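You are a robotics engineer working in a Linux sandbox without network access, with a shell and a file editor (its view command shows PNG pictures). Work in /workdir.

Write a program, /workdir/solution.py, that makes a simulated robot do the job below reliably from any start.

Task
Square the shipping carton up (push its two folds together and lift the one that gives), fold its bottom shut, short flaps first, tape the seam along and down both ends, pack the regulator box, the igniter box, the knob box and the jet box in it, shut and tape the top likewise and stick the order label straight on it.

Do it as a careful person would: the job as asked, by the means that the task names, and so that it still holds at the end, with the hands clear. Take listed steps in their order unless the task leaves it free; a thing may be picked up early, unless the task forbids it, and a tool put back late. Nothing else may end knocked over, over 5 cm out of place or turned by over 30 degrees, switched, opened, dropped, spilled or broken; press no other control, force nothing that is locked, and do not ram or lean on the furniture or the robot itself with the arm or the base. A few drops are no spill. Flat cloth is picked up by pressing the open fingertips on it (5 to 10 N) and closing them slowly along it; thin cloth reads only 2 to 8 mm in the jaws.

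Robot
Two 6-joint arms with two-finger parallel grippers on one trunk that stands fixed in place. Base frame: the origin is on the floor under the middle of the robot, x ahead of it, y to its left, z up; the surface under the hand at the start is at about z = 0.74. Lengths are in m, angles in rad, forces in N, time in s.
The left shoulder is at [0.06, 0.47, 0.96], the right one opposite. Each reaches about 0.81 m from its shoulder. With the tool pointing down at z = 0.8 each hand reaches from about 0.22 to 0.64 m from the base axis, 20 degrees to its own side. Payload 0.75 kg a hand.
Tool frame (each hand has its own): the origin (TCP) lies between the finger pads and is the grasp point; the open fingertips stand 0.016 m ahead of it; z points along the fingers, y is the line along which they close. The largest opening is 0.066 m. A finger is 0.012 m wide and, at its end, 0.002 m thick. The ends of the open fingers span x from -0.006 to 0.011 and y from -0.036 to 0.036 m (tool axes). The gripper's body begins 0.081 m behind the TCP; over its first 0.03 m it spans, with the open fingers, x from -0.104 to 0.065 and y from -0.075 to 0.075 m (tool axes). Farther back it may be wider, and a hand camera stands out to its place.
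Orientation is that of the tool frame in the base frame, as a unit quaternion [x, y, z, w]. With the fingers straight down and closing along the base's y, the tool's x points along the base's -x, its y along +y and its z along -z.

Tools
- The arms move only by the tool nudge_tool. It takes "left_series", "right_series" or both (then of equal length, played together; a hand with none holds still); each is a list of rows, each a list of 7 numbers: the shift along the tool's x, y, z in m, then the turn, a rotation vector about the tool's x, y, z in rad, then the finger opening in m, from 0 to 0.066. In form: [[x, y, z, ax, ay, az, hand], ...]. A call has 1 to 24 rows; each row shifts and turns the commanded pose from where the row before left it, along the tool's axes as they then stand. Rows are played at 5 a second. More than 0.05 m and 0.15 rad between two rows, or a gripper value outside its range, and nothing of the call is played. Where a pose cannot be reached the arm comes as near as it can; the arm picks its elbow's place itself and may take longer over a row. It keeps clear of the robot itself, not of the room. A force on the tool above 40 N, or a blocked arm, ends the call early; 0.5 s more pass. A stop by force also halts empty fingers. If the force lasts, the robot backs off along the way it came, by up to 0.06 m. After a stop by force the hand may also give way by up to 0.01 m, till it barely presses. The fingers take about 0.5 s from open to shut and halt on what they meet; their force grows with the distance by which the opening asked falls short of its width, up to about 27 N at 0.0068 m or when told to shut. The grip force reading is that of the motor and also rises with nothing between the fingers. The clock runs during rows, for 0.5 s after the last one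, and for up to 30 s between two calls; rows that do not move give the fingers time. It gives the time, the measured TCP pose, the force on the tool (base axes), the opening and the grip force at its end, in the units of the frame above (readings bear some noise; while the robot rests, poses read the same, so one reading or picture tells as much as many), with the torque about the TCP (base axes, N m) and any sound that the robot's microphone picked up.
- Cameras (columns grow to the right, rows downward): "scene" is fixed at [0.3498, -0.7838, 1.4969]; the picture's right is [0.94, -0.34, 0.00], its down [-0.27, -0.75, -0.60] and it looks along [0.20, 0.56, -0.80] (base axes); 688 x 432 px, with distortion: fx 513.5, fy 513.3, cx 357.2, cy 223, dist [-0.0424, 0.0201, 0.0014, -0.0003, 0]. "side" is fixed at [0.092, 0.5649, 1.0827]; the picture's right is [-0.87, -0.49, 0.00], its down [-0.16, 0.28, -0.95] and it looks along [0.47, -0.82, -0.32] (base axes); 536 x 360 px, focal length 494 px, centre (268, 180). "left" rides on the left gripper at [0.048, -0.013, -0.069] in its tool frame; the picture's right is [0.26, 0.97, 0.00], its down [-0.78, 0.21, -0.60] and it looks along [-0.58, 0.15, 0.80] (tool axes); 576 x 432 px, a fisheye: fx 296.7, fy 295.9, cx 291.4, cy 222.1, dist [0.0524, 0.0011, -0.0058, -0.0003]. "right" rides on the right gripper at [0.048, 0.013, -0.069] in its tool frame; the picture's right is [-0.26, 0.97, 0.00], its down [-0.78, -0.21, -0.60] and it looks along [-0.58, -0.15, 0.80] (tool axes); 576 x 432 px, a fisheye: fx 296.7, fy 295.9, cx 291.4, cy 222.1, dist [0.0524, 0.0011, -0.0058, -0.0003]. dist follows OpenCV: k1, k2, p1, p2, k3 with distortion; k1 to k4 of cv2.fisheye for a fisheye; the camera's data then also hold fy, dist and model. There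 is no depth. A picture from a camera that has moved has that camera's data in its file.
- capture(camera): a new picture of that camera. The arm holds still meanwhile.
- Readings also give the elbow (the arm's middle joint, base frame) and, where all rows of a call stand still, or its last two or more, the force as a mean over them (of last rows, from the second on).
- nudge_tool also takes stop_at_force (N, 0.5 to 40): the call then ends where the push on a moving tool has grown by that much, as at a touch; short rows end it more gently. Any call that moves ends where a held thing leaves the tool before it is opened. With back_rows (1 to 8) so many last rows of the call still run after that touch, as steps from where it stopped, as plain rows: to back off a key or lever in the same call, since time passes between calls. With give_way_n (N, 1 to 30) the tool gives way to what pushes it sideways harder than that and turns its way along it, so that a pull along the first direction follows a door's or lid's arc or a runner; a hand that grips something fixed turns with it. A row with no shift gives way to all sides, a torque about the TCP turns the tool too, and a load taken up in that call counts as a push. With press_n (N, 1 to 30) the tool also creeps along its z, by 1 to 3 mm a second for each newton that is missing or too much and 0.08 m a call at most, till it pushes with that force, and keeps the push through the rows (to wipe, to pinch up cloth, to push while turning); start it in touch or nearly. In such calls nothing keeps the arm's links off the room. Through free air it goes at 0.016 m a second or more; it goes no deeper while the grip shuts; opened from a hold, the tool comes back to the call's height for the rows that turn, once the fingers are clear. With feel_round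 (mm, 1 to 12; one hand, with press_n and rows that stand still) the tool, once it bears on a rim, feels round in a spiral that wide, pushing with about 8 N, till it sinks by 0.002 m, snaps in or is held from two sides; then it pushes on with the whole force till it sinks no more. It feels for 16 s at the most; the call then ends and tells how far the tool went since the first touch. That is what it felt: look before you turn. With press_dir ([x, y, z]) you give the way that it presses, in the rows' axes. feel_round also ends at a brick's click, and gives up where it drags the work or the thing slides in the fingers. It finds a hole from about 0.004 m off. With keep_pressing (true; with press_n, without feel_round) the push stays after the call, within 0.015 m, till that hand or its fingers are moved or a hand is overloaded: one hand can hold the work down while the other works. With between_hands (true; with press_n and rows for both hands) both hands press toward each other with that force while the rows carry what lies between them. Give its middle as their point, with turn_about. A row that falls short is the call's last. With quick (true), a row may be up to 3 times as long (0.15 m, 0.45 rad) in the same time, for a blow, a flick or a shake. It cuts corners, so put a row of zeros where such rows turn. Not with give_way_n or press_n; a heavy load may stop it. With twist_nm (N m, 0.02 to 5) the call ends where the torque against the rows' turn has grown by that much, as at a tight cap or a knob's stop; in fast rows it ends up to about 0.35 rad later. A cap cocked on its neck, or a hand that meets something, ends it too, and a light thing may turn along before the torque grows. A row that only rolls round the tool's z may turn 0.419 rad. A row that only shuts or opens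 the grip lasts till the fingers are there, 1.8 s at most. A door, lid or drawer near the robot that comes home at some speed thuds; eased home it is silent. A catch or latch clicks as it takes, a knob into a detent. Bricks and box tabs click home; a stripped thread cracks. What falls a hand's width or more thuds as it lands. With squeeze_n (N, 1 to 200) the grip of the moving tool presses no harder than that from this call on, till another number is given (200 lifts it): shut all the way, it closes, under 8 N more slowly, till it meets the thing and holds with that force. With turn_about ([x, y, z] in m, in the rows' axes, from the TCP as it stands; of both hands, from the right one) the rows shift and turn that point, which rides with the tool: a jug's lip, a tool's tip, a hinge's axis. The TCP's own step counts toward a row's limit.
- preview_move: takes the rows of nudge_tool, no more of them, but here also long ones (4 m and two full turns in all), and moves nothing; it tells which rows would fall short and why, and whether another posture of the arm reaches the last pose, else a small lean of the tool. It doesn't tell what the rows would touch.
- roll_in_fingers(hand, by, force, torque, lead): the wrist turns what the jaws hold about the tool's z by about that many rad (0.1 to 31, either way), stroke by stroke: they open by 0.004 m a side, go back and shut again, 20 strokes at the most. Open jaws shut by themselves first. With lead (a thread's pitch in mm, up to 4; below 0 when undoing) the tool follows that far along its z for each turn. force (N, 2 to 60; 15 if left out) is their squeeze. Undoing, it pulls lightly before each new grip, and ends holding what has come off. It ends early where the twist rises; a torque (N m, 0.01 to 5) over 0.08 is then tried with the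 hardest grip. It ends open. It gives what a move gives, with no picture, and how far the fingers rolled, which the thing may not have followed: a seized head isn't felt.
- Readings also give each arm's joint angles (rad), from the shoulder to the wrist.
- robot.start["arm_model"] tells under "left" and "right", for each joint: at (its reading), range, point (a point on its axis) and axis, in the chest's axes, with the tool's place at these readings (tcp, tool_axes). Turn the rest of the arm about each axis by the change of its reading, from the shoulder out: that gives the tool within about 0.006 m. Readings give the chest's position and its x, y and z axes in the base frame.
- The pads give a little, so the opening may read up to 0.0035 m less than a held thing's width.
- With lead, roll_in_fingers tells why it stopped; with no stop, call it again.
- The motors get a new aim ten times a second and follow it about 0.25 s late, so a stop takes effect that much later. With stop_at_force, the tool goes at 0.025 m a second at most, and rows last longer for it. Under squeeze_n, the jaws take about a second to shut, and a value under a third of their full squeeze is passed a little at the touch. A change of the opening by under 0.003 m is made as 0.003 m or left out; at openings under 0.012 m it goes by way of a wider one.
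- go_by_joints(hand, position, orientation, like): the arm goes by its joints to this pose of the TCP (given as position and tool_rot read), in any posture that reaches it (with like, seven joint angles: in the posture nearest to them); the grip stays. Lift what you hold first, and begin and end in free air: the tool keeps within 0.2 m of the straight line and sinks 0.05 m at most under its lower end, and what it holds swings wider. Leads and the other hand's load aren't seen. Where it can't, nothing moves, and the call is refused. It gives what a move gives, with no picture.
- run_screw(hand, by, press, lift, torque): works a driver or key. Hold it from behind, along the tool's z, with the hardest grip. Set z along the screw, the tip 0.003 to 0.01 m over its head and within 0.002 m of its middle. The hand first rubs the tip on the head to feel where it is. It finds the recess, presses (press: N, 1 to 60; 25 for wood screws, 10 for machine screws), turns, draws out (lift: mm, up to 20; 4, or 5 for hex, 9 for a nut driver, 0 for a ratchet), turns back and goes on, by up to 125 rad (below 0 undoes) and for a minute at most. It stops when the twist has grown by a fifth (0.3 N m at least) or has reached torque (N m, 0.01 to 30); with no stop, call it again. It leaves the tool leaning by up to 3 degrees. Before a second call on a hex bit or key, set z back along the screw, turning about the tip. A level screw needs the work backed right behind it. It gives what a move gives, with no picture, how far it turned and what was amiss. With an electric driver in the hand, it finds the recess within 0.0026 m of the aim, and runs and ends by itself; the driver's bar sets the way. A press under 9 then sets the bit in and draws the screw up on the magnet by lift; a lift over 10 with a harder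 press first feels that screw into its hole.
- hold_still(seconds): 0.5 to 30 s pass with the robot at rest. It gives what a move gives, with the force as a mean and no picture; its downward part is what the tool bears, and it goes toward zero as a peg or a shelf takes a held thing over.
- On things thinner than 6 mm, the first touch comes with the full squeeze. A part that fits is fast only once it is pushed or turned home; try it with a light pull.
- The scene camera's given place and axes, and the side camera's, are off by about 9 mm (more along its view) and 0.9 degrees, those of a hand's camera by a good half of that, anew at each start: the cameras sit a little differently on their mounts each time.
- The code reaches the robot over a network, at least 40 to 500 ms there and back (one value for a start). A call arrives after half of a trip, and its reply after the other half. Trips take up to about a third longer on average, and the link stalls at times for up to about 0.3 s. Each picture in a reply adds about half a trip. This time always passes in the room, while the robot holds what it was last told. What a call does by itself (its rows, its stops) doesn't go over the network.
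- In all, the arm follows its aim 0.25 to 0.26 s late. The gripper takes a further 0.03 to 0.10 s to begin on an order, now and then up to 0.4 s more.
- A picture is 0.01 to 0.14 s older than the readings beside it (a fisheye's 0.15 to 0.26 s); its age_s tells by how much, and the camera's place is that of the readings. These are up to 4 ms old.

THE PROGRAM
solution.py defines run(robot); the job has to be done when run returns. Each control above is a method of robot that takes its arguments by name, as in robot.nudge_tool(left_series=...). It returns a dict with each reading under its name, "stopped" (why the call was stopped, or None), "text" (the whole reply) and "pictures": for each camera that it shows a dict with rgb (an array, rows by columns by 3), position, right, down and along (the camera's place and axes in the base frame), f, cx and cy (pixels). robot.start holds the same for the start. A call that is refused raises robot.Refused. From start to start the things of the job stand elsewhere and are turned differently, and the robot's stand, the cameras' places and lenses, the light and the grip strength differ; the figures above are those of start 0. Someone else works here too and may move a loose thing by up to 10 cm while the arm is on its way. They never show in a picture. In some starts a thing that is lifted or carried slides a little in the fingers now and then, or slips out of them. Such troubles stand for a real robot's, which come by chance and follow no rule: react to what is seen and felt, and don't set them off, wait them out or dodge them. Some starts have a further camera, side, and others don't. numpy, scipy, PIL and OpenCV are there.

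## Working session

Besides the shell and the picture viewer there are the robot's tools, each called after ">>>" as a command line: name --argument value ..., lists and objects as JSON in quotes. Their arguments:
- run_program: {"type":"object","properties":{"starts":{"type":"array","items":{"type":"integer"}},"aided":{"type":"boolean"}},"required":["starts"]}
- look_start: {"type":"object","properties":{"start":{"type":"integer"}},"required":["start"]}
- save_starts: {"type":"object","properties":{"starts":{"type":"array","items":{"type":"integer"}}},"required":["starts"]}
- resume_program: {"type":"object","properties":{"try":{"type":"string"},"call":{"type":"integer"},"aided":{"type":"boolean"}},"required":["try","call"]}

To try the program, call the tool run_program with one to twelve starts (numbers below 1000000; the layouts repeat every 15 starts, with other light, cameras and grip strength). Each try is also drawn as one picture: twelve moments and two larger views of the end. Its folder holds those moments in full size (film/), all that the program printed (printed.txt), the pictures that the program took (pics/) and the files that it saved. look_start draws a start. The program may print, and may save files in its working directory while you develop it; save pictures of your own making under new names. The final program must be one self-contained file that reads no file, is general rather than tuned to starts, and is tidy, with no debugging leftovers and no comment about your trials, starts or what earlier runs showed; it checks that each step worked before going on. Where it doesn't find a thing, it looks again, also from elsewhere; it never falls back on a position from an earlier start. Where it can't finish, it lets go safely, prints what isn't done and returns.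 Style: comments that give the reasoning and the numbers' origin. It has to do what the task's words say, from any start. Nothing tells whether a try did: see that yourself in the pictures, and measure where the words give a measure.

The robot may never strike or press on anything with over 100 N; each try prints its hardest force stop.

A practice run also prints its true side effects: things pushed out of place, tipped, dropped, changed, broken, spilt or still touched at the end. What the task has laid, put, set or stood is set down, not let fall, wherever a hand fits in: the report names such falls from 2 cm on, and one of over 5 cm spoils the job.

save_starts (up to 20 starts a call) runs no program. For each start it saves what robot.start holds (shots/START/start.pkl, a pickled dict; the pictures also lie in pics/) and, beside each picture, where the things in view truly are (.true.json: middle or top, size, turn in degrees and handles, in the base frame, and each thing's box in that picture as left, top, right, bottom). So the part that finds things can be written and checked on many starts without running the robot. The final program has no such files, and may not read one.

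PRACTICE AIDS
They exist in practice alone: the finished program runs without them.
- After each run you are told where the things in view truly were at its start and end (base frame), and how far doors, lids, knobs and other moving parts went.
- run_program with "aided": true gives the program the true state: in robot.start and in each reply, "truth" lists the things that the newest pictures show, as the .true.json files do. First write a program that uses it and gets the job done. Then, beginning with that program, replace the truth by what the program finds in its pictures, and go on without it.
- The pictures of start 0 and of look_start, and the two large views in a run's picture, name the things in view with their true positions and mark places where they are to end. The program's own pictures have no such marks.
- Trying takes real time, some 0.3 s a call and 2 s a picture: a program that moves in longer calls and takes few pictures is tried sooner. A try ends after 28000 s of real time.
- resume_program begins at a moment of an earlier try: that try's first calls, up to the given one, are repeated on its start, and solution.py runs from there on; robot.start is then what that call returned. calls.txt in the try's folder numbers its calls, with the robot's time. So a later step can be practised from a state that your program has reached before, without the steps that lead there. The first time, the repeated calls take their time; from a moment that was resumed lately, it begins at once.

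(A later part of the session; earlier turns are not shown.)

```bash
cd /workdir; for r in 018 019 020 021 022 023 ; do echo "=========== $r"; RUN=$r dev/lg '>>|SAVED' 120 | head -24; done
```

```text
=========== 018
SAVED c call 26
 >> ([0.439, -0.167, 0.746], -84.0, 2) lw=2 rw=2
 >> ([0.439, -0.167, 0.746], -84.0, 2) lw=2 rw=2
 >> ([0.439, -0.167, 0.746], -84.0, 2) lw=2 rw=2
SAVED d call 31
 >> ([0.439, -0.166, 0.742], -84.0, 0) lw=2 rw=2
 >> ([0.439, -0.166, 0.742], -84.0, 0) lw=2 rw=2
=========== 019
 >> ([0.439, -0.166, 0.742], -84.0, 0) lw=2 rw=2
 >> ([0.439, -0.166, 0.742], -84.0, 0) rw=2
 >> ([0.439, -0.166, 0.742], -84.0, 0) lw=2
 >> ([0.439, -0.166, 0.742], -84.0, 0) lw=2 rw=2
 >> ([0.439, -0.166, 0.742], -84.0, 0) lw=2
 >> ([0.439, -0.166, 0.742], -84.0, 0) lw=2 rw=2
=========== 020
 >> ([0.439, -0.166, 0.742], -84.0, 0) lw=2
 >> ([0.439, -0.167, 0.742], -84.0, 0) lw=2
 >> ([0.436, -0.164, 0.742], -89.0, 0) lw=2 rw=2
 >> ([0.436, -0.164, 0.742], -89.0, 0) lw=2
=========== 021
 >> cmd 70 ([0.442, -0.163, 0.742], -85.0, 0) lw=71 rw=71
 >> cmd 55 ([0.442, -0.162, 0.742], -85.0, 0) lw=55 rw=55
 >> cmd 45 ([0.442, -0.162, 0.742], -85.0, 0) lw=45 rw=45
 >> cmd 38 ([0.442, -0.161, 0.742], -85.0, 0) lw=37 rw=37
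 >> cmd 30 ([0.442, -0.161, 0.742], -85.0, 0) lw=33 rw=33
 >> cmd 22 ([0.442, -0.161, 0.742], -85.0, 0) lw=33 rw=33
 >> cmd 60 ([0.442, -0.162, 0.742], -85.0, 0) lw=63 rw=63
 >> cmd 95 ([0.44, -0.164, 0.743], -86.0, 1) lw=98 rw=98
 >> ([0.441, -0.164, 0.742], -86.0, 0) lw=99 rw=99
 >> cmd 70 ([0.441, -0.163, 0.742], -86.0, 0) lw=71 rw=71
 >> cmd 55 ([0.442, -0.162, 0.742], -85.0, 0) lw=55 rw=55
 >> cmd 45 ([0.442, -0.162, 0.742], -85.0, 0) lw=45 rw=45
 >> cmd 38 ([0.442, -0.162, 0.742], -85.0, 0) lw=42 rw=42
 >> cmd 30 ([0.442, -0.162, 0.742], -85.0, 0) lw=42 rw=42
 >> cmd 22 ([0.442, -0.162, 0.742], -85.0, 0) lw=42 rw=42
 >> ([0.442, -0.162, 0.742], -85.0, 0) lw=42 rw=42
=========== 022
>> rest 32.3
>> held 97.3 0
>> rest 29.0
>> held 98.1 0
>> rest 37.8
>> held 98.0 0
>> rest 39.0
>> held 97.9 0
>> rest 39.9
>> held 97.9 30
>> rest 40.7
>> held 98.0 120
>> rest 40.7
>> held 97.8 300
>> rest 41.1
>> held 98.2 600
>> rest 40.1
=========== 023
 >> ([0.508, -0.128, 0.742], -98.0, 0) bbf=2 lw=38 rw=38
 >> ([0.508, -0.128, 0.742], -98.0, 0) bbf=2 lw=46 rw=46
SAVED a call 9
 >> ([0.509, -0.128, 0.742], -98.0, 0) bbf=2 lw=48 rw=48
 >> ([0.509, -0.128, 0.742], -98.0, 0) bbf=2 lw=48 rw=48
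 >> ([0.509, -0.128, 0.742], -98.0, 0) bbf=2 lw=48 rw=48
 >> ([0.509, -0.128, 0.742], -98.0, 0) bbf=2 lw=48 rw=48
 >> ([0.509, -0.128, 0.742], -98.0, 0) bbf=2 lw=48 rw=48
 >> ([0.509, -0.128, 0.742], -98.0, 0) bbf=2 lw=48 rw=48
 >> ([0.509, -0.128, 0.742], -98.0, 0) bbf=2 lw=48 rw=48
SAVED b call 18
```

```bash
cd /workdir; for r in 025 026 027 028; do echo "=========== $r"; cut -c1-60 runs/${r}*/calls.txt | awk '{printf "%s ",$2}' | cut -c1-300; echo; RUN=$r dev/lg '>>|SAVED' 120 | head -24; done; awk '/^def run\(robot\)/{f=1} f' runs/026*/solution.py | head -8
```

```text
=========== 025
3.0 5.0 6.0 7.9 9.7 12.1 17.3 18.8 20.2 21.6 23.0 24.4 25.8 28.8 31.9 34.3 36.7 36.8 37.0 40.8 42.2 52.8 53.0 54.8 57.3 59.7 60.7 63.5 63.6 66.5 69.3 71.7 73.5 76.8 78.7 79.7 79.8 85.3 86.7 87.9 88.0 90.9 93.7 96.5 96.6 98.9 100.7 102.5 104.4 104.5 

 >> ([0.442, -0.162, 0.742], -85.0, 0) lw=32 rw=32
 >> ([0.442, -0.162, 0.742], -85.0, 0) lw=32 rw=32
 >> ([0.442, -0.162, 0.746], -86.0, 2) lw=46 rw=46
 >> ([0.441, -0.161, 0.757], -86.0, 8) lw=46 rw=46
 >> ([0.433, -0.119, 0.742], -87.0, 0) lw=48 rw=48
 >> ([0.433, -0.118, 0.742], -87.0, 0) lw=48 rw=48
SAVED a call 15
 >> ([0.432, -0.039, 0.743], -88.0, 1) lw=51 rw=51
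 >> ([0.441, -0.043, 0.743], -89.0, 1) lw=52 rw=52
 >> ([0.445, -0.044, 0.753], -90.0, 5) lw=45 rw=45
SAVED b call 19
 >> ([0.426, -0.04, 0.774], -91.0, 15) lw=45 rw=45
 >> ([0.43, -0.038, 0.771], -90.0, 14) lw=49 rw=49
 >> ([0.432, -0.022, 0.76], -87.0, 9) lw=50 rw=50
SAVED c call 23
 >> ([0.432, 0.007, 0.758], -87.0, 8) lw=38 rw=38
SAVED d call 24
 >> ([0.432, 0.006, 0.742], -87.0, 0) lw=39 rw=39
 >> ([0.432, 0.006, 0.742], -87.0, 0) lw=32 rw=32
 >> ([0.432, 0.006, 0.742], -87.0, 0) lw=32 rw=32
SAVED e call 28
=========== 026
3.0 5.0 6.0 7.9 9.7 12.1 17.3 18.8 20.2 21.6 23.0 24.4 25.8 28.8 31.9 34.3 36.7 36.8 37.0 39.2 41.3 42.9 43.0 48.6 52.9 55.9 58.3 60.7 63.1 64.6 64.7 67.0 69.8 72.2 75.6 77.4 78.4 80.2 81.2 82.6 82.7 84.8 86.8 88.8 88.9 91.0 93.0 93.1 95.4 97.0 97.2 

 >> ([0.446, -0.161, 0.742], -86.0, 0) lw=50 rw=50
 >> ([0.414, -0.169, 0.78], -88.0, 18) bbf=-4 lw=60 rw=60
 >> ([0.375, -0.201, 0.818], -89.0, 35) bbf=-2 lw=77 rw=77
 >> ([0.343, -0.192, 0.855], -89.0, 53) lw=79 rw=79
 >> ([0.321, -0.175, 0.873], -88.0, 70) bbf=-2 lw=79 rw=79
 >> ([0.305, -0.154, 0.878], -88.0, 89) lw=80 rw=80
SAVED a call 17
 >> ([0.308, -0.16, 0.876], -87.0, 90) lw=80 rw=80
 >> ([0.308, -0.16, 0.876], -87.0, 90) lw=80 rw=80
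SAVED b call 20
=========== 027
3.0 5.0 6.0 7.9 9.7 12.1 17.3 18.8 20.2 21.6 23.0 24.4 25.8 28.8 31.9 34.3 36.7 36.8 37.0 39.2 41.6 43.3 44.5 47.9 50.5 53.2 56.0 56.1 56.3 56.4 59.7 62.3 66.9 69.8 73.7 76.5 81.9 82.8 88.2 89.0 94.4 95.2 100.8 101.6 101.7 

 >> ([0.459, -0.212, 0.742], -89.0, 0) lw=68 rw=68
SAVED a call 24
 >> 30 ([0.459, -0.212, 0.742], -89.0, 0) lw=68 rw=68
 >> 60 ([0.459, -0.212, 0.742], -89.0, 0) lw=68 rw=68
 >> 90 ([0.459, -0.212, 0.742], -89.0, 0) lw=68 rw=68
 >> 50 ([0.459, -0.212, 0.742], -89.0, 0) lw=68 rw=68
 >> 20 ([0.459, -0.212, 0.742], -89.0, 0) lw=68 rw=68
 >> 90 ([0.459, -0.212, 0.742], -89.0, 0) lw=68 rw=68
 >> 125 ([0.461, -0.192, 0.742], -91.0, 0) bbf=2 lw=57 rw=57
 >> 70 ([0.461, -0.192, 0.742], -91.0, 0) bbf=2 lw=57 rw=57
 >> 35 ([0.461, -0.192, 0.742], -91.0, 0) bbf=2 lw=57 rw=57
 >> 125 ([0.461, -0.192, 0.742], -91.0, 0) bbf=2 lw=57 rw=57
 >> 35 ([0.461, -0.192, 0.742], -91.0, 0) bbf=2 lw=57 rw=57
 >> 125 ([0.461, -0.192, 0.742], -91.0, 0) bbf=2 lw=56 rw=56
 >> 35 ([0.461, -0.192, 0.742], -91.0, 0) bbf=2 lw=56 rw=56
SAVED b call 45
=========== 028
3.0 5.0 6.0 7.9 9.7 12.1 17.3 18.8 20.2 21.6 23.0 24.4 25.8 28.8 31.9 34.3 36.7 36.8 37.0 39.2 41.3 42.9 43.0 48.6 52.9 55.9 58.3 60.7 63.1 64.6 64.7 67.0 69.8 72.2 75.6 77.4 78.4 80.2 81.2 82.6 82.7 84.8 86.8 88.8 88.9 91.0 93.0 93.1 95.4 97.0 97.2 99.9 101.3 102.7 103.7 106.3 108.9 111.5 111.7 111

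 >> ([0.308, -0.16, 0.876], -87.0, 90) lw=80 rw=80
SAVED a 028_start8 call 55
 >> 30 ([0.295, -0.167, 0.876], -46.0, 90) lbf=3 lw=43 rbf=4 rw=43
 >> 60 ([0.308, -0.152, 0.876], -40.0, 90) lbf=3 lw=26 rbf=2 rw=26
 >> 90 ([0.315, -0.135, 0.876], -43.0, 90) bbf=-4 btf=-3 fbf=-4 ftf=-4 lbf=5 lw=16 rbf=5 rw=16
 >> 50 ([0.303, -0.163, 0.909], -39.0, 93) bbf=-2 fbf=-2 lbf=4 lw=30 rbf=3 rw=30
 >> 20 ([0.304, -0.2, 0.876], -36.0, 90) lw=46 rw=46
 >> 90 ([0.287, -0.177, 0.876], -19.0, 90) lw=25 rw=25
 >> 125 ([0.29, -0.168, 0.876], -19.0, 90) btf=2 lw=23 rw=23
 >> 70 ([0.289, -0.219, 0.874], -3.0, 92) lw=34 rw=34
 >> 35 ([0.299, -0.249, 0.877], -2.0, 91) rw=48
 >> 125 ([0.305, -0.221, 0.877], 6.0, 91) lw=28 rw=28
 >> 35 ([0.307, -0.228, 0.876], 8.0, 88) lw=45 rw=45
 >> 125 ([0.305, -0.213, 0.876], 7.0, 90) ftf=-7 lw=24 rw=24
 >> 35 ([0.311, -0.227, 0.876], 9.0, 87) lw=45 rw=45
SAVED b 028_start8 call 74
def run(robot):
    b=Bot(robot); L,R=b.L,b.R; L.grip=0; R.grip=0.05
    O,u,v,n,th=cpose(b); log(O,u,v,n,th); a=np.radians(th); w=u*np.cos(a)+n*np.sin(a)
    b.shift(L,-u*0.02+Z*0.12); b.shift(L,-u*0.15+Z*0.1); b.shift(R,Z*0.14+u*0.05)
    P=O+w*0.168-v*0.118; C=O+w*0.084; best=None
    pit=np.radians(22)
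    for yaw in (25,35,15):
      for s in (1,-1):
```

View /workdir/runs/026_start8/film.png

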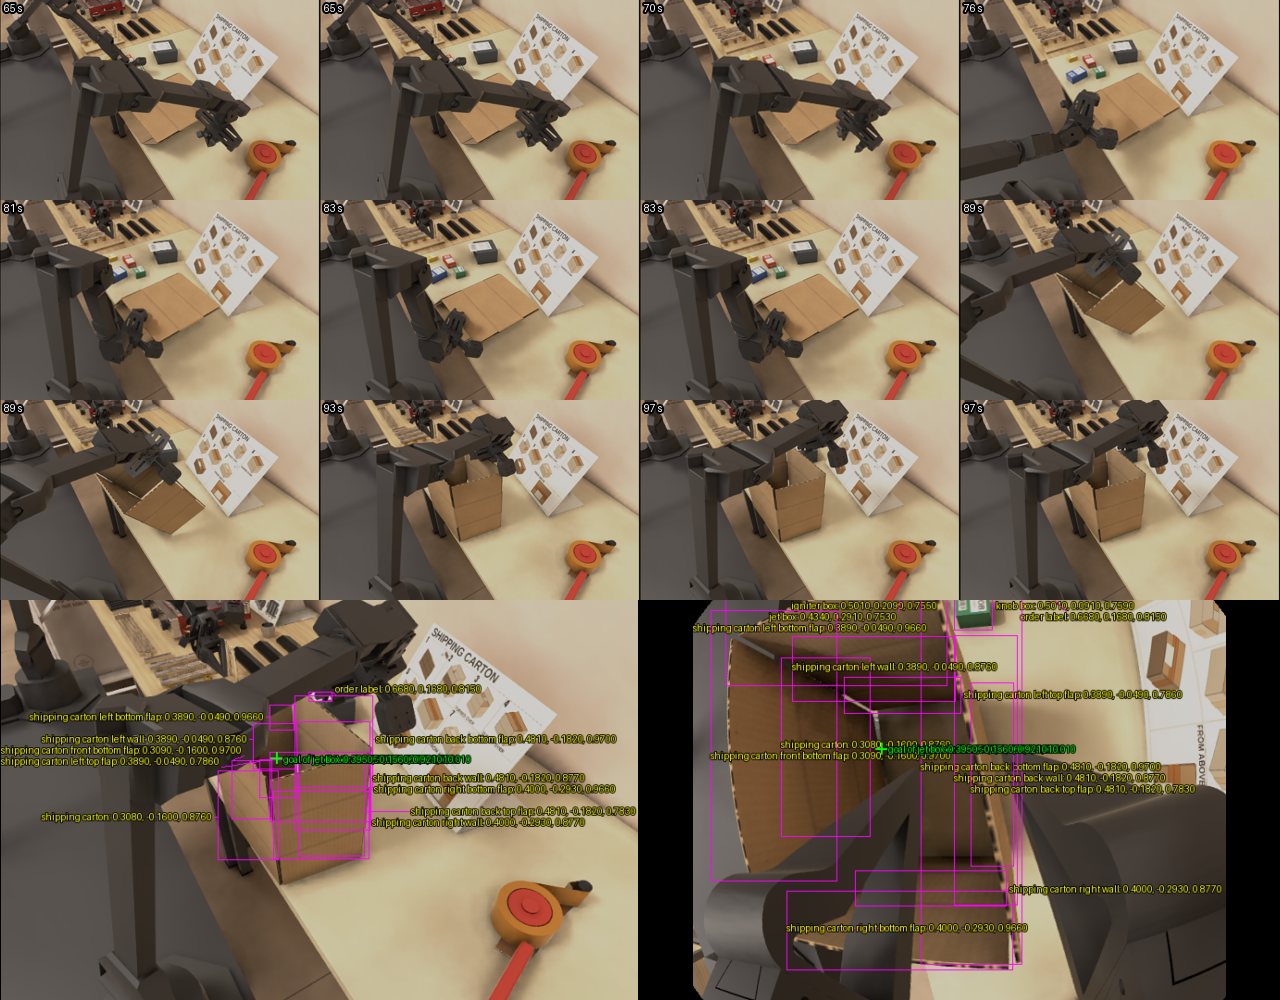

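```bash
cd /workdir; for r in 029 030 031 032 033 034 035 036 037 038 039 040 041 042 043 044 045 046 047 048 049 050 051 052 053 054 055 056 057 058 059; do echo "== $r $(awk '/^def run\(robot\)/{f=1} f' runs/${r}*/solution.py | sed -n 2p | cut -c1-110) | $(RUN=$r dev/lg '>>' 110 | tail -1)"; done
```

```text
== 029     b=Bot(robot); b.load('028','a'); L,R=b.L,b.R |  >> ([0.298, -0.163, 0.876], -54.0, 90) lbf=5 lw=48 rbf=4 rw=48
== 030     b=Bot(robot); b.load('026','a'); L,R=b.L,b.R; L.grip=0 | 
== 031     b=Bot(robot); b.load('026','a'); L,R=b.L,b.R; L.grip=0 |  >> 20 ([0.336, -0.189, 0.876], -88.0, 90) lw=126 rw=126
== 032     b=Bot(robot); b.load('026','b'); L,R=b.L,b.R; R.grip=0.04 |  >> 40 ([0.322, -0.116, 0.876], -90.0, 90) lw=80 rbf=15 rw=80
== 033     b=Bot(robot); b.load('026','a'); L,R=b.L,b.R |  >> 45 ([0.302, -0.084, 0.872], -87.0, 89) lbf=64 lw=88 rbf=72 rw=88
== 034     b=Bot(robot); b.load('033','d'); L,R=b.L,b.R |  >> 30 ([0.287, -0.079, 0.906], -99.0, 96) bbf=2 fbf=4 lbf=64 lw=90 rbf=72 rw=90
== 035     b=Bot(robot); b.load('033','d'); L,R=b.L,b.R |  >> (0.055, -0.05, 0.0547, 0.0551) ([0.301, -0.071, 0.872], -88.0, 89) lbf=85 lw=88 rbf=72 rw=88
== 036     b=Bot(robot); b.load('033','d'); over(b); longs(b) |  >> 20 ([0.302, -0.085, 0.872], -91.0, 89) bbf=9 fbf=9 lbf=86 lw=92 rbf=89 rw=92
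== 037     b=Bot(robot); b.load('036','a2'); L,R=b.L,b.R |  >> ([0.303, -0.08, 0.872], -92.0, 89) bbf=57 fbf=53 lbf=88 ltf=2 lw=90 rbf=89 rw=90
== 038     b=Bot(robot); b.load('037','d'); L,R=b.L,b.R |  >> (-0.02, 0.932, 10) ([0.301, -0.073, 0.872], -91.0, 89) bbf=84 fbf=90 lbf=90 lw=92 rbf=90 rw=92
== 039     b=Bot(robot); b.load('038','a'); L,R=b.L,b.R |  >> (-0.02, 0.926, 10) ([0.29, -0.011, 0.876], -95.0, 83) bbf=90 fbf=90 lbf=90 ltf=29 lw=90 rbf=90 rw=90
== 040     b=Bot(robot); b.load('036','a'); L,R=b.L,b.R |  >> ([0.379, -0.15, 0.876], -40.0, 90) bbf=89 fbf=90 lbf=90 lw=88 rbf=90 rw=88
== 041     b=Bot(robot); b.load('040','b'); L,R=b.L,b.R; G=b.mem['G']; zt=0.929 |  >> ([0.379, -0.15, 0.876], -40.0, 90) bbf=88 fbf=88 lbf=90 lw=90 rbf=90 rw=90
== 042     b=Bot(robot); b.load('040','b'); L,R=b.L,b.R |  >> (0.19, -0.07, 10) ([0.332, -0.114, 0.876], -41.0, 90) bbf=90 fbf=90 lbf=92 rbf=92 rw=90
== 043     b=Bot(robot); b.load('042','b'); L,R=b.L,b.R | 
== 044     b=Bot(robot); b.load('040','b'); L,R=b.L,b.R |  >> 10 ([0.209, -0.157, 0.782], -94.0, 55) bbf=90 btf=-5 fbf=90 lbf=90 ltf=-116 lw=88 rbf=90
== 045     b=Bot(robot); rec=[]; rng=np.random.default_rng(1) | 
== 046     b=Bot(robot); b.load('040','b'); L,R=b.L,b.R |  >> (0.17, -0.06, 20) ([0.381, -0.154, 0.876], -39.0, 90) bbf=90 fbf=90 lbf=90 lw=88 rbf=90 rw=88
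== 047     b=Bot(robot); b.load('040','b'); L,R=b.L,b.R |  >> 9 ([0.516, -0.115, 0.792], -116.0, 90) fbf=90 lbf=90 lw=88 rbf=90 rw=88
== 048     b=Bot(robot); b.load('040','b'); L,R=b.L,b.R |  >> (0.24, -0.057, 8) ([0.379, -0.15, 0.876], -40.0, 90) bbf=90 fbf=90 lbf=90 lw=88 rbf=90 rw=88
== 049     b=Bot(robot); b.load('047','c'); L,R=b.L,b.R |  >> ([0.317, -0.155, 0.876], -46.0, 90) bbf=90 fbf=90 lbf=90 lw=88
== 050     b=Bot(robot); b.load('048','a'); L,R=b.L,b.R; C,u,v,w=stand(b); t=-u |  >> ([0.379, -0.152, 0.876], -40.0, 90) bbf=90 lbf=90 lw=88
== 051     b=Bot(robot); b.load('048','a'); L,R=b.L,b.R; C,u,v,w=stand(b); t=-u |  >> ([0.379, -0.157, 0.876], -40.0, 90) lw=88
== 052     b=Bot(robot); b.load('048','a'); L,R=b.L,b.R; C,u,v,w=stand(b); t=-u |  >> ([0.379, -0.154, 0.876], -41.0, 90) lw=88
== 053     b=Bot(robot); b.load('048','a'); L,R=b.L,b.R; b.mem['seen']=dict(b.truth); C,u,v,w=stand(b); t=-u | 
== 054     b=Bot(robot); L,R=b.L,b.R | 
== 055     b=Bot(robot); L,R=b.L,b.R |  >> ([0.387, -0.157, 0.876], -38.0, 90) bbf=90 fbf=90 lbf=90 lw=88 rbf=90
== 056     b=Bot(robot); L,R=b.L,b.R |  >> ([0.375, -0.158, 0.876], -42.0, 90) bbf=90 fbf=90 lbf=90 lw=88 rbf=90
== 057     b=Bot(robot); L,R=b.L,b.R |  >> ([0.441, 0.034, 0.792], -87.0, 90) bbf=90 btf=74 lbf=90 lw=88 rw=88
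== 058     b=Bot(robot); L,R=b.L,b.R |  >> ([0.379, -0.154, 0.876], -41.0, 90)
== 059     b=Bot(robot); b.load('058','b'); L,R=b.L,b.R; k=b.mem['k']; C=np.array([0.436,-0.088,0.929]); u=az(-41); v | Traceback (most recent call last):
  File "/workdir/dev/lg", line 5, in <module>
    for l in open(d+'/log.txt'):
             ~~~~^^^^^^^^^^^^^^
FileNotFoundError: [Errno 2] No such file or directory: '/workdir/runs/053_start8/log.txt'
```

```bash
cd /workdir; for r in 033 036 040; do echo "=========== $r"; awk '/^def run\(robot\)/{f=1} f' runs/${r}*/solution.py | cut -c1-260; RUN=$r dev/lg '>>|SAVED' 120 | head -34; done; grep -n -A22 '^def over' runs/036*/solution.py | cut -c1-240
```

```text
=========== 033
def run(robot):
    b=Bot(robot); b.load('026','a'); L,R=b.L,b.R
    b.shift(R,Z*0.015); b.go({R:(R.dp+[-0.005,0.08,0],rot(X*0.04)@R.dR)}); b.shift(R,-Z*0.022,step=0.005); b.jaws({R:0.03}); b.go({R:(R.dp-R.dR[:,2]*0.07,R.dR)}); cstate(b)
    C,u,v,w=stand(b); zh=0.876+0.047; g=L.grip=R.grip=0.04; S={L:-1,R:1}; sg={}
    def pose(h,f,r=0.066,tau=30,out=0.002,e=0.01,k=None):
        s=S[h]; f=np.radians(f); t=np.radians(tau); k=k or sg[h]
        P=C*[1,1,0]+Z*zh+u*s*0.117+v*s*e+r*(Z*np.cos(f)-s*u*np.sin(f))+out*(s*u*np.cos(f)+Z*np.sin(f))
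        return at(P,frame(-u*s*np.sin(t)-Z*np.cos(t),u*s*k),[0,k*g/2,0.016])
    for h in(L,R):
        c=[(ch,k) for k in(1,-1) if pose(h,0,k=k)[1][:,0]@v<0 for ch in chain(h.side,[pose(h,f,k=k) for f in range(0,131,10)])]
        ch,sg[h]=min(c,key=lambda k:np.abs(k[0][0]-h.q).sum()); log(ch[0],ch[-1]); p,Rr=pose(h,0,out=0.012)
        b.joints(h,p+Z*0.08,Rr,like=ch[0])
    b.go({h:pose(h,0,out=0.012) for h in S},fix=1); cstate(b); b.mem['st']=(C,u,v,w); b.save('a')
    def fold(f0,f1):
        b.follow({h:[pose(h,f,r=np.interp(f,[90,120],[0.066,0.04]),tau=np.interp(f,[80,125],[30,15])) for f in np.linspace(f0,f1,int(abs(f1-f0)/4)+2)] for h in S}); cstate(b,f1)
    for f0,f1 in((-8,10),(10,20),(20,35),(35,50),(50,70),(70,90)): fold(f0,f1)
    b.snap('scene'); b.snap('left'); b.snap('right'); b.save('b')
    for f0,f1 in((90,70),(70,50),(50,30),(30,90),(90,110),(110,135)): fold(f0,f1)
    b.snap('scene'); b.snap('left'); b.snap('right'); b.save('c')
    for f0,f1 in((135,100),(100,80),(80,45),(45,135),(135,45),(45,135),(135,45)): fold(f0,f1)
    b.save('d')
 >> ([0.301, -0.071, 0.872], -87.0, 89) lw=80 rw=80
 >> ([0.301, -0.071, 0.872], -87.0, 89) lw=80 rw=80
SAVED a 033_start8 call 57
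 >> 10 ([0.302, -0.079, 0.872], -88.0, 89) lbf=12 lw=84 rbf=14 rw=84
 >> 20 ([0.302, -0.087, 0.872], -87.0, 89) lbf=18 lw=88 rbf=23 rw=88
 >> 35 ([0.303, -0.088, 0.872], -87.0, 89) lbf=33 lw=89 rbf=36 rw=89
 >> 50 ([0.303, -0.088, 0.872], -87.0, 89) lbf=48 lw=90 rbf=50 rw=90
 >> 70 ([0.302, -0.089, 0.872], -88.0, 89) lbf=66 lw=90 rbf=69 rw=90
 >> 90 ([0.302, -0.088, 0.872], -88.0, 89) lbf=85 lw=90 rbf=86 rw=90
SAVED b 033_start8 call 63
 >> 70 ([0.301, -0.089, 0.872], -88.0, 89) lbf=66 lw=90 rbf=69 rw=90
 >> 50 ([0.301, -0.089, 0.872], -88.0, 89) lbf=50 lw=91 rbf=52 rw=91
 >> 30 ([0.301, -0.089, 0.872], -88.0, 89) lbf=44 lw=90 rbf=45 rw=90
 >> 90 ([0.301, -0.088, 0.872], -88.0, 89) lbf=85 lw=90 rbf=86 rw=90
 >> 110 ([0.301, -0.087, 0.872], -88.0, 89) lbf=100 lw=90 rbf=101 rw=90
 >> 135 ([0.3, -0.084, 0.872], -88.0, 89) lbf=116 lw=88 rbf=119 rtf=-2 rw=88
SAVED c 033_start8 call 72
 >> 100 ([0.302, -0.087, 0.872], -88.0, 89) lbf=96 lw=89 rbf=96 rw=89
 >> 80 ([0.302, -0.087, 0.872], -87.0, 89) lbf=78 lw=89 rbf=79 rw=89
 >> 45 ([0.302, -0.087, 0.872], -87.0, 89) lbf=64 lw=89 rbf=65 rw=89
 >> 135 ([0.301, -0.082, 0.872], -88.0, 89) lbf=109 ltf=3 lw=88 rbf=122 rw=88
 >> 45 ([0.302, -0.085, 0.872], -87.0, 89) lbf=64 lw=88 rbf=70 rw=88
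 >> 135 ([0.301, -0.081, 0.872], -87.0, 89) lbf=110 lw=88 rbf=124 rw=88
 >> 45 ([0.302, -0.084, 0.872], -87.0, 89) lbf=64 lw=88 rbf=72 rw=88
SAVED d 033_start8 call 86
=========== 036
def run(robot):
    b=Bot(robot); b.load('033','d'); over(b); longs(b)
 >> (0.064, -0.04, 0.0638, 0.0646) ([0.302, -0.084, 0.872], -87.0, 89) lbf=64 lw=88 rbf=72 rw=88
 >> (0.064, 0, 0.0642, 0.0646) ([0.302, -0.084, 0.872], -87.0, 89) lbf=82 lw=88 rbf=82 rw=88
 >> (0.064, 0.02, 0.0638, 0.0642) ([0.302, -0.083, 0.872], -87.0, 89) lbf=101 lw=88 rbf=102 rw=88
 >> (0.064, 0.035, 0.0638, 0.0646) ([0.303, -0.083, 0.872], -87.0, 89) lbf=106 lw=88 rbf=108 rw=88
 >> (0.045, 0.035, 0.0456, 0.046) ([0.302, -0.085, 0.872], -87.0, 89) lbf=113 lw=88 rbf=116 rw=88
 >> (0.034, 0.035, 0.0346, 0.0327) ([0.302, -0.084, 0.872], -86.0, 89) lbf=121 lw=87 rbf=126 rw=87
 >> (0.026, 0.035, 0.0258, 0.0247) ([0.303, -0.083, 0.872], -86.0, 89) bbf=2 lbf=132 lw=87 rbf=136 rw=87
 >> (0.02, 0.035, 0.0182, 0.0209) ([0.304, -0.083, 0.873], -86.0, 89) lbf=144 lw=87 rbf=143 rw=87
 >> (0.014, 0.035, 0.0129, 0.0129) ([0.305, -0.084, 0.872], -87.0, 89) bbf=2 lbf=156 lw=88 rbf=157 rw=88
 >> (0.064, 0.035, 0.0635, 0.0642) ([0.305, -0.084, 0.872], -87.0, 89) lbf=109 lw=88 rbf=111 rw=88
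 >> (0.064, -0.05, 0.0638, 0.0642) ([0.301, -0.084, 0.872], -86.0, 89) lbf=86 lw=88 rbf=89 rw=88
SAVED a 036_start8 call 102
 >> ([0.301, -0.084, 0.872], -86.0, 89) lbf=86 lw=88 rbf=89 rw=88
SAVED a2 036_start8 call 107
 >> 5 ([0.303, -0.084, 0.872], -87.0, 89) bbf=2 lbf=86 lw=88 rbf=89 rw=88
 >> 10 ([0.302, -0.083, 0.872], -91.0, 89) bbf=3 fbf=3 lbf=86 lw=92 rbf=89 rw=92
 >> 20 ([0.302, -0.085, 0.872], -91.0, 89) bbf=9 fbf=9 lbf=86 lw=92 rbf=89 rw=92
=========== 040
def run(robot):
    b=Bot(robot); b.load('036','a'); L,R=b.L,b.R
    b.go({L:(L.dp+Z*0.08+Y*0.1,L.dR),R:(R.dp+Z*0.08,R.dR)})
    carry(b,(0.425,-0.085),140); longs(b); b.save('a'); b.snap('scene')
    fetch(b,np.array([0.61,-0.595,0.769]),18); b.snap('scene'); b.snap('right'); b.snap('left'); b.save('b')
 >> ([0.373, -0.149, 0.876], -41.0, 90) ftf=-2 lbf=86 lw=88 rbf=89 rw=88
 >> ([0.373, -0.149, 0.876], -41.0, 90) ftf=-2 lbf=86 lw=88 rbf=89 rw=88
 >> 35 ([0.378, -0.15, 0.876], -42.0, 90) bbf=29 fbf=33 lbf=88 lw=89 rbf=89 rw=89
 >> 98 ([0.383, -0.146, 0.876], -40.0, 90) bbf=90 fbf=90 ftf=-4 lbf=90 lw=88 rbf=90 rw=88
 >> ([0.383, -0.145, 0.876], -40.0, 90) bbf=89 fbf=90 ftf=-4 lbf=90 lw=88 rbf=90 rw=88
 >> ([0.379, -0.15, 0.876], -40.0, 90) bbf=89 fbf=90 lbf=90 lw=88 rbf=90 rw=88
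SAVED a 040_start8 call 125
SAVED b 040_start8 call 139
243:def over(b):
244-    L,R=b.L,b.R
245-    b.go({h:(h.dp+Z*0.05,h.dR) for h in(L,R)})
246-    C,u,v,w=stand(b); zh=0.875+0.047; S={L:-1,R:1}; sg={h:np.sign(h.R[:,1]@u*S[h]) for h in S}
247-    def pose(h,g,d,tau=5,out=0.008,e=0.015):
248-        s=S[h]; t=np.radians(tau); k=sg[h]
249-        P=C*[1,1,0]+Z*(zh-d)+u*s*(0.124+out)-v*e
250-        return at(P,frame(-u*s*np.sin(t)-Z*np.cos(t),u*s*k),[0,k*g/2,0.016])
251-    def to(g,d,**k):
252-        L.grip=R.grip=g; b.go({h:pose(h,g,d) for h in S},**k); cstate(b,(g,d,L.gap,R.gap))
253-    to(0.064,-0.04,fix=1)
254-    for d in(0,0.02,0.035): to(0.064,d,touch=[L,R],step=0.006)
255-    for g in(0.045,0.034,0.026,0.02,0.014): to(g,0.035,touch=[L,R],step=0.002)
256-    b.snap('scene'); b.snap('left'); b.snap('right')
257-    to(0.064,0.035,touch=[L,R],step=0.004); to(0.064,-0.05,step=0.01); b.save('a')
258-def longs(b):
259-    L,R=b.L,b.R
260-    b.go({h:(h.dp+Z*0.05,h.dR) for h in(L,R)})
261-    C,u,v,w=stand(b); zh=0.874+0.051; g=L.grip=R.grip=0.04; S={L:-1,R:1}; sg={}
262-    def pose(h,f,r=0.062,tau=10,beta=45,out=0.002,e=0.03,k=None):
263-        s=S[h]; f=np.radians(f); t=np.radians(tau); be=np.radians(beta); k=k or sg[h]
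264-        P=C*[1,1,0]+Z*zh+v*s*0.087+u*s*e+r*(Z*np.cos(f)-s*v*np.sin(f))+out*(s*v*np.cos(f)+Z*np.sin(f))
265-        return at(P,frame(-v*s*np.sin(t)-(Z*np.cos(be)+u*s*np.sin(be))*np.cos(t),v*s*k),[0,k*g/2,0.016])
```

```bash
cd /workdir; for r in 049 057; do echo "=========== $r"; awk '/^def run\(robot\)/{f=1} f' runs/${r}*/solution.py | cut -c1-280; RUN=$r dev/lg '>>|SAVED|box' 130 | tail -32; done; ls -t dev | head -12; cat dev/pk2.py | cut -c1-220
```

```text
=========== 049
def run(robot):
    b=Bot(robot); b.load('047','c'); L,R=b.L,b.R
    b.go({L:(L.dp+Z*0.12+Y*0.05,L.dR),R:(R.dp+Z*0.14,R.dR)}); b.snap('scene')
    for k in('regulator','igniter','knob','jet'): b.mem[k]=b.truth.get(k+' box'); log(b.mem[k])
    move_box(b,'regulator',np.array([0.37,0.2,0.74]),X,over=0.85); move_box(b,'knob',np.array([0.35,0.3,0.74]),X,over=0.85)
    carry(b,(0.39,-0.01),90); b.shift(R,Z*0.05-Y*0.15); b.save('a'); C,u,v,w=stand(b); C=C*[1,1,0]
    move_box(b,'knob',C+v*0.053+Z*0.746,v,tilts=(-20,-25),side=1,via=-v*0.02)
    move_box(b,'jet',C+v*0.05+Z*0.784,v,tilts=(-20,-25),side=1,via=-v*0.01); C,u,v,w=stand(b); C=C*[1,1,0]
    move_box(b,'regulator',C-v*0.03+Z*0.746,v,tilts=(-8,-3,0),side=-1)
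    move_box(b,'igniter',C-v*0.028+Z*0.784,v,tilts=(-8,-3,0),side=-1); b.snap('left'); b.snap('scene'); b.save('b')
{'name': 'regulator box', 'centre': [0.376, 0.172, 0.759], 'size': [0.055, 0.09, 0.038], 'yaw': -78.0, 'tilt': 0, 'foot_top_z': [0
{'name': 'igniter box', 'centre': [0.501, 0.209, 0.755], 'size': [0.045, 0.085, 0.03], 'yaw': 177.0, 'tilt': 0, 'foot_top_z': [0.7
{'name': 'knob box', 'centre': [0.501, 0.091, 0.759], 'size': [0.052, 0.052, 0.038], 'yaw': -97.0, 'tilt': 0, 'foot_top_z': [0.74,
{'name': 'jet box', 'centre': [0.434, 0.291, 0.753], 'size': [0.04, 0.05, 0.026], 'yaw': -87.0, 'tilt': 0, 'foot_top_z': [0.74, 0.
 >> ([0.317, -0.155, 0.876], -46.0, 90) bbf=90 fbf=90 lw=88 rbf=90 rw=88
 >> ([0.317, -0.155, 0.876], -46.0, 90) fbf=90 lbf=90 lw=88 rbf=90 rw=88
 box regulator [0.37, 0.198, 0.759] aim [0.37 0.2 0.759]
 >> ([0.317, -0.155, 0.876], -46.0, 90) fbf=90 rbf=90 rw=88
 >> ([0.317, -0.155, 0.876], -46.0, 90) fbf=90 rbf=90 rw=88
 box knob [0.351, 0.299, 0.759] aim [0.35 0.3 0.759]
 >> ([0.317, -0.155, 0.876], -46.0, 90) bbf=90 fbf=90 lbf=90 lw=88
SAVED a 049_start8 call 233
=========== 057
def run(robot):
    b=Bot(robot); L,R=b.L,b.R
    S=b.mem['seen']
    S.update({'carton':dict(centre=[0.379,-0.154,0.876],yaw=-41,tilt=0),'carton inside':dict(top=[0.436,-0.088,0.921]),'left wall':dict(now=87.7),
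      'regulator box':dict(centre=[0.371,0.208,0.759],yaw=-89,size=[0.055,0.09,0.038]),'igniter box':dict(centre=[0.501,0.209,0.755],yaw=177,size=[0.045,0.085,0.03]),
      'knob box':dict(centre=[0.353,0.298,0.759],yaw=180,size=[0.052,0.052,0.038]),'jet box':dict(centre=[0.434,0.291,0.753],yaw=-87,size=[0.04,0.05,0.026])})
    C,u,v,w=stand(b); flip(b,C,-u,(0.41,-0.05),0); b.shift(R,Z*0.05-Y*0.1); b.shift(L,Z*0.05+Y*0.1); b.snap('side'); b.snap('scene')
    if not b.truth: S.update({'carton':dict(centre=[0.49,-0.08,0.792],yaw=68,tilt=0),'carton inside':dict(top=[0.41,-0.05,0.921])})
    carry(b,(0.39,0.02),90); b.shift(R,Z*0.05-Y*0.15);  b.snap('side'); b.snap('scene')
    if not b.truth: S.update({'carton':dict(centre=[0.477,0.02,0.792],yaw=90,tilt=0),'carton inside':dict(top=[0.39,0.02,0.921])})
    C,u,v,w=stand(b); log(C,u); b.save('a'); C=C*[1,1,0]
    move_box(b,'knob',C+v*0.053+Z*0.746,v,tilts=(-20,-25),side=1,via=-v*0.02)
    move_box(b,'jet',C+v*0.05+Z*0.784,v,tilts=(-20,-25),side=1,via=-v*0.01); C,u,v,w=stand(b); C=C*[1,1,0]
    move_box(b,'regulator',C-v*0.03+Z*0.746,v,tilts=(-8,-3,0),side=-1)
    move_box(b,'igniter',C-v*0.028+Z*0.784,v,tilts=(-8,-3,0),side=-1); b.snap('left'); b.snap('scene'); b.save('b')
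 >> ([0.379, -0.154, 0.876], -41.0, 90) lbf=90 lw=88 rbf=90 rw=88
 >> 1 ([0.387, -0.156, 0.876], -39.0, 90) lbf=90 lw=88 rbf=90 rw=88
 >> 2 ([0.386, -0.154, 0.893], -39.0, 91) lbf=90 lw=88 rbf=90 rw=88
 >> 3 ([0.38, -0.128, 1.003], -38.0, 91) lbf=90 lw=88 rbf=90 rw=88
 >> 4 ([0.407, -0.12, 0.888], -78.0, 40) lbf=90 lw=88 rbf=90 rw=88
 >> 5 ([0.516, -0.095, 0.914], -117.0, 90) bbf=90 lbf=90 lw=88 rbf=90 rw=88
 >> 6 ([0.495, -0.086, 0.801], -118.0, 91) bbf=90 lbf=90 lw=88 rbf=90 rw=88
 >> 7 ([0.501, -0.091, 0.792], -119.0, 90) fbf=90 lbf=90 lw=88 rbf=90 rw=88
 >> 8 ([0.497, -0.088, 0.792], -118.0, 90) fbf=90 lbf=90 lw=88 rbf=90 rw=88
 >> 9 ([0.497, -0.088, 0.792], -118.0, 90) fbf=90 lbf=90 lw=88 rbf=90 rw=88
 >> ([0.473, 0.019, 0.792], -92.0, 90) lw=88 rw=88
SAVED a 057_start8 call 228
 >> ([0.466, 0.019, 0.812], -92.0, 97) bbf=90 btf=44 fbf=90 ftf=-7 lbf=90 lw=88 rw=88
 >> ([0.471, 0.014, 0.805], -93.0, 95) bbf=90 btf=46 fbf=90 ftf=-9 lbf=90 lw=88 rw=88
 >> ([0.474, 0.017, 0.792], -94.0, 90) bbf=90 btf=25 fbf=90 lbf=90 lw=88 rw=88
 box knob [0.442, 0.008, 0.764] aim [0.439 0.0202 0.765]
 >> ([0.471, 0.017, 0.802], -94.0, 93) bbf=90 btf=35 fbf=90 lbf=90 lw=88 rw=88
 >> ([0.471, 0.016, 0.801], -94.0, 93) bbf=90 btf=44 fbf=90 ftf=-7 lbf=90 lw=88 rw=88
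 >> ([0.471, 0.015, 0.792], -94.0, 90) bbf=90 btf=25 fbf=90 lbf=90 lw=88 rw=88
 box jet [0.444, 0.019, 0.796] aim [0.436 0.0203 0.797]
 >> ([0.471, 0.015, 0.792], -94.0, 88) bbf=90 btf=28 fbf=90 ftf=-5 lbf=90 lw=88 rw=88
 >> ([0.47, 0.015, 0.792], -94.0, 89) bbf=90 btf=30 fbf=90 ftf=-6 lbf=90 lw=88 rw=88
 >> ([0.469, 0.015, 0.792], -94.0, 90) bbf=90 btf=21 fbf=90 lbf=90 lw=88 rw=88
 box regulator [0.371, 0.208, 0.759] aim [0.3543 0.0232 0.765]
 >> ([0.444, 0.034, 0.792], -87.0, 90) bbf=90 btf=122 fbf=90 lbf=90 lw=88 rw=88
 >> ([0.444, 0.034, 0.792], -87.0, 90) bbf=90 btf=129 lbf=90 lw=88 rw=88
 >> ([0.441, 0.034, 0.792], -87.0, 90) bbf=90 btf=74 lbf=90 lw=88 rw=88
 box igniter [0.314, 0.014, 0.758] aim [0.3563 0.023 0.799]
SAVED b 057_start8 call 288
sv2.py
vt.py
pk2.py
pk1.py
gm1.py
map1.py
sv1.py
mock.py
build
s1.py
cal5.py
cal4.py
exec(open('/workdir/dev/vt.py').read())
L=Arm('left'); F,psi=(0.39,-0.035),140
for sp,ss in ((0,0),(-20,0),(-35,0),(-35,-30)):
    c=standing(True,F,psi,(sp,ss,sp,ss)); fa=c.faces(); t=heading(psi); v=-left_of(t)
    for yaw in (0,-20,20):
      o=[]
      for s in (-0.06,-0.05,-0.04,-0.03,-0.02,0,0.02,0.03,0.04):
        best=(-1,None); a=heading(psi+yaw)
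        for k in (1,-1):
          for be in range(-10,41,5):
            R=frame(-Z*cos(be)-a*sin(be),left_of(a)*k); P=level(c.centre)+t*s+Z*(0.746+0.038-0.02)
            for top in (s,0,0.02):
              poses=through([tipped(P,R),tipped(P+Z*0.05,R),tipped(P+Z*0.2+t*(top-s),R)],0.015)
              cl=round(1000*min(clearance(hand_balls(p,0.066)[:11],fa) for p in poses))
              if cl>best[0] and [q for q in L.postures(poses) if q[:,4].min()>0.2]: best=(cl,(be,k))
        o.append(f'{best[0]}{best[1] or ""}'.replace(' ',''))
      print(sp,ss,'yaw',yaw,*o)
```

```bash
cd /workdir; RUN=011 dev/lg . 120 | head -14; echo; RUN=013 dev/lg . 120; echo; RUN=016 dev/lg . 120; cat dev/vt.py
```

```text
1 l [0.427 -0.048 0.891] miss [0 0 0] [0 0 0] F [-6 6 0] g 66.1
1 r [0.469 -0.469 0.874] miss [-2 1 -2] [1 0 0] F [-6 1 0] g 0.0
2 l [0.427 -0.046 0.78] miss [0 2 -3] [1 0 0] F [-1 0 2] g 66.1
2 r [0.47 -0.47 0.767] miss [-2 1 -1] [0 1 0] F [-1 0 3] g 0.0
3 l [0.427 -0.048 0.784] miss [1 0 2] [0 0 0] F [5 -7 -3] g 66.1
3 r [0.472 -0.47 0.768] miss [1 1 0] [0 0 0] F [6 0 -3] g 0.0
4 l [0.428 -0.05 0.771] miss [1 -2 3] [-1 0 0] F [-4 6 3] g 66.1
4 r [0.47 -0.471 0.758] miss [-2 0 0] [0 0 0] F [-2 0 2] g 0.0
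SAVED a call 4
5 l [0.429 -0.052 0.771] miss [2 0 3] [0 0 0] F [-7 10 4] g 66.1
5 r [0.47 -0.465 0.757] miss [-1 1 -1] [0 0 0] F [1 1 -4] g 0.0
 >> ([0.439, -0.166, 0.742], -84.0, 0) lw=2 rw=2
6 l [0.429 -0.056 0.771] miss [1 0 3] [0 0 0] F [-7 9 3] g 66.1
6 r [0.47 -0.461 0.757] miss [0 0 -1] [0 0 0] F [5 -1 -4] g 0.0

5 l [0.43 -0.063 0.771] miss [1 1 3] [0 0 0] F [-8 11 4] g 66.1
5 r [0.47 -0.458 0.757] miss [0 -2 -1] [0 0 0] F [6 -3 -4] g 0.0
6 r [0.469 -0.454 0.758] miss [3 -28 0] [-2 -1 -1] F [7 -22 -3] g 0.0
7 r [0.468 -0.439 0.822] miss [2 -11 1] [-1 -1 0] F [1 -7 -3] g 0.0
 >> ([0.442, -0.158, 0.743], -85.0, 1) lw=23 rw=23
8 l [0.434 -0.054 0.769] miss [6 4 3] [0 0 0] F [8 -4 -2] g 55.5
9 l [0.432 -0.048 0.767] miss [5 3 3] [0 0 1] F [7 -4 -2] g 44.8
10 l [0.432 -0.043 0.766] miss [5 3 5] [0 0 1] F [7 -3 -2] g 33.1
11 l [0.431 -0.039 0.762] miss [5 1 5] [0 0 1] F [5 -3 -2] g 22.0
12 l [0.429 -0.034 0.759] miss [4 1 6] [0 0 1] F [0 2 6] g 11.0
13 l [0.429 -0.032 0.758] miss [5 -1 10] [-1 1 1] F [0 2 7] g 6.1
 >> ([0.442, -0.159, 0.742], -84.0, 0) lw=26 rw=26
SAVED b call 13
14 r [0.465 -0.403 0.875] miss [2 -7 3] [-1 -1 0] F [1 -4 -1] g 0.0
 >> ([0.442, -0.161, 0.742], -85.0, 0) lw=47 rw=47
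15 r [0.461 -0.353 0.909] miss [3 -4 3] [-1 -1 0] F [0 -3 -2] g 0.0
 >> ([0.442, -0.162, 0.742], -85.0, 0) lw=68 rw=68
16 r [0.456 -0.312 0.921] miss [2 -2 2] [-1 -1 0] F [-5 -5 2] g 0.0
 >> ([0.442, -0.163, 0.742], -85.0, 0) lw=83 rw=83
17 r [0.45 -0.268 0.921] miss [0 -3 0] [-1 0 0] F [-5 -5 1] g 0.0
 >> ([0.441, -0.164, 0.742], -86.0, 0) lw=98 rw=98
SAVED c call 19
20 r [0.464 -0.388 0.888] miss [1 -2 0] [0 -1 0] F [0 -1 3] g 0.0
 >> ([0.442, -0.162, 0.742], -85.0, 0) lw=54 rw=54
21 r [0.466 -0.416 0.918] miss [1 0 0] [0 0 0] F [1 1 -4] g 0.0
 >> ([0.442, -0.162, 0.742], -85.0, 0) lw=32 rw=32
 >> ([0.442, -0.162, 0.742], -85.0, 0) lw=32 rw=32

20 r [0.451 -0.245 0.915] miss [4 -8 -2] [-2 -1 0] F [-2 -8 2] g 0.0
 >> ([0.444, -0.186, 0.749], -85.0, 1) lw=115 rw=115
21 r [0.449 -0.221 0.904] miss [5 -12 -2] [-2 -1 0] F [-5 -12 -1] g 0.0
 >> ([0.446, -0.208, 0.766], -86.0, 4) lw=135 rw=135
22 r [0.454 -0.22 0.894] miss [12 -27 -4] [-3 -1 -1] F [-5 -21 2] g 0.0
 >> ([0.45, -0.201, 0.757], -86.0, 7) lw=135 rw=135
25 r [0.452 -0.289 0.927] miss [0 3 5] [0 -1 1] F [4 3 4] g 0.0
 >> ([0.443, -0.19, 0.742], -87.0, 0) lw=98 rw=98
26 r [0.46 -0.35 0.926] miss [2 0 14] [0 -2 0] F [0 -1 13] g 0.0
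 >> ([0.443, -0.19, 0.743], -87.0, 2) lw=78 rw=78
27 r [0.463 -0.387 0.894] miss [1 -1 1] [0 0 0] F [1 0 4] g 0.0
 >> ([0.447, -0.161, 0.742], -87.0, 0) lw=53 rw=53
28 r [0.467 -0.419 0.865] miss [1 0 1] [0 0 1] F [2 1 2] g 0.0
 >> ([0.446, -0.161, 0.742], -86.0, 0) lw=50 rw=50
29 r [0.47 -0.443 0.828] miss [2 1 1] [0 0 1] F [1 1 4] g 0.0
 >> ([0.446, -0.161, 0.742], -86.0, 0) lw=50 rw=50
30 r [0.474 -0.473 0.858] miss [3 0 1] [0 0 0] F [0 1 -4] g 0.0
 >> ([0.446, -0.161, 0.742], -86.0, 0) lw=50 rw=50
"""offline helpers"""
import sys,json,os,glob
for f in sorted(glob.glob('/workdir/src/[a-y]_*.py')): exec(compile(open(f).read(),f,'exec'))
def log(*a):
    if VERB: print(*a)
VERB=False
def shot(arm,q,pic): arm.q=np.array(q); return Shot(arm,pic)
def draw(s,things,sc=0.48):
    im=np.clip(s.rgb[...,::-1],0,255).astype(np.uint8).copy()
    for t in things:
        i,px,nr=s.outline(t)
        if len(i)<8: continue
        off,cl=s.edges(t,px,nr,3)
        for a,g in zip(px,(cl>0.2)&(np.abs(off)<2)): cv2.circle(im,tuple(a.round().astype(int)),1,(0,255,0) if g else (255,0,255),-1)
    return cv2.resize(im,None,fx=sc,fy=sc,interpolation=cv2.INTER_AREA)
def sheet(ims,cols):
    ims=list(ims)
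    while len(ims)%cols: ims.append(ims[0]*0)
    cv2.imwrite('/tmp/m.png',np.vstack([np.hstack(ims[i:i+cols]) for i in range(0,len(ims),cols)]))
def true_pose(T,t):
    k={'label':'order label','tape gun':'red tape gun'}.get(t.name,t.name); v=T[k]; yaw=v['yaw']+(90 if 'box' in k or 'label' in k else 0)
    return np.array([*v['centre'][:2],yaw])
def err(T,t):
    e=t.pose[:3]-true_pose(T,t); e[2]=wrap(e[2],90 if t.name=='knob box' else 180); return (e*[1000,1000,1]).round(1)
class Replay:
    """gives a run's stored shots in turn"""
    def __init__(s,run):
        s.files=sorted(glob.glob(f'/workdir/runs/{run}/shot_*.pkl')); s.things={}; s.left,s.right=s.arms=Arm('left'),Arm('right'); s.T={}; s.shots=[]
    def rest(s,*a): pass
    def view(s,arm,*a):
        d=pickle.load(open(s.files.pop(0),'rb')); s.T.update(d['truth']); s.shots.append(shot(arm,d['q'],d['pic'])); return s.shots[-1]
```

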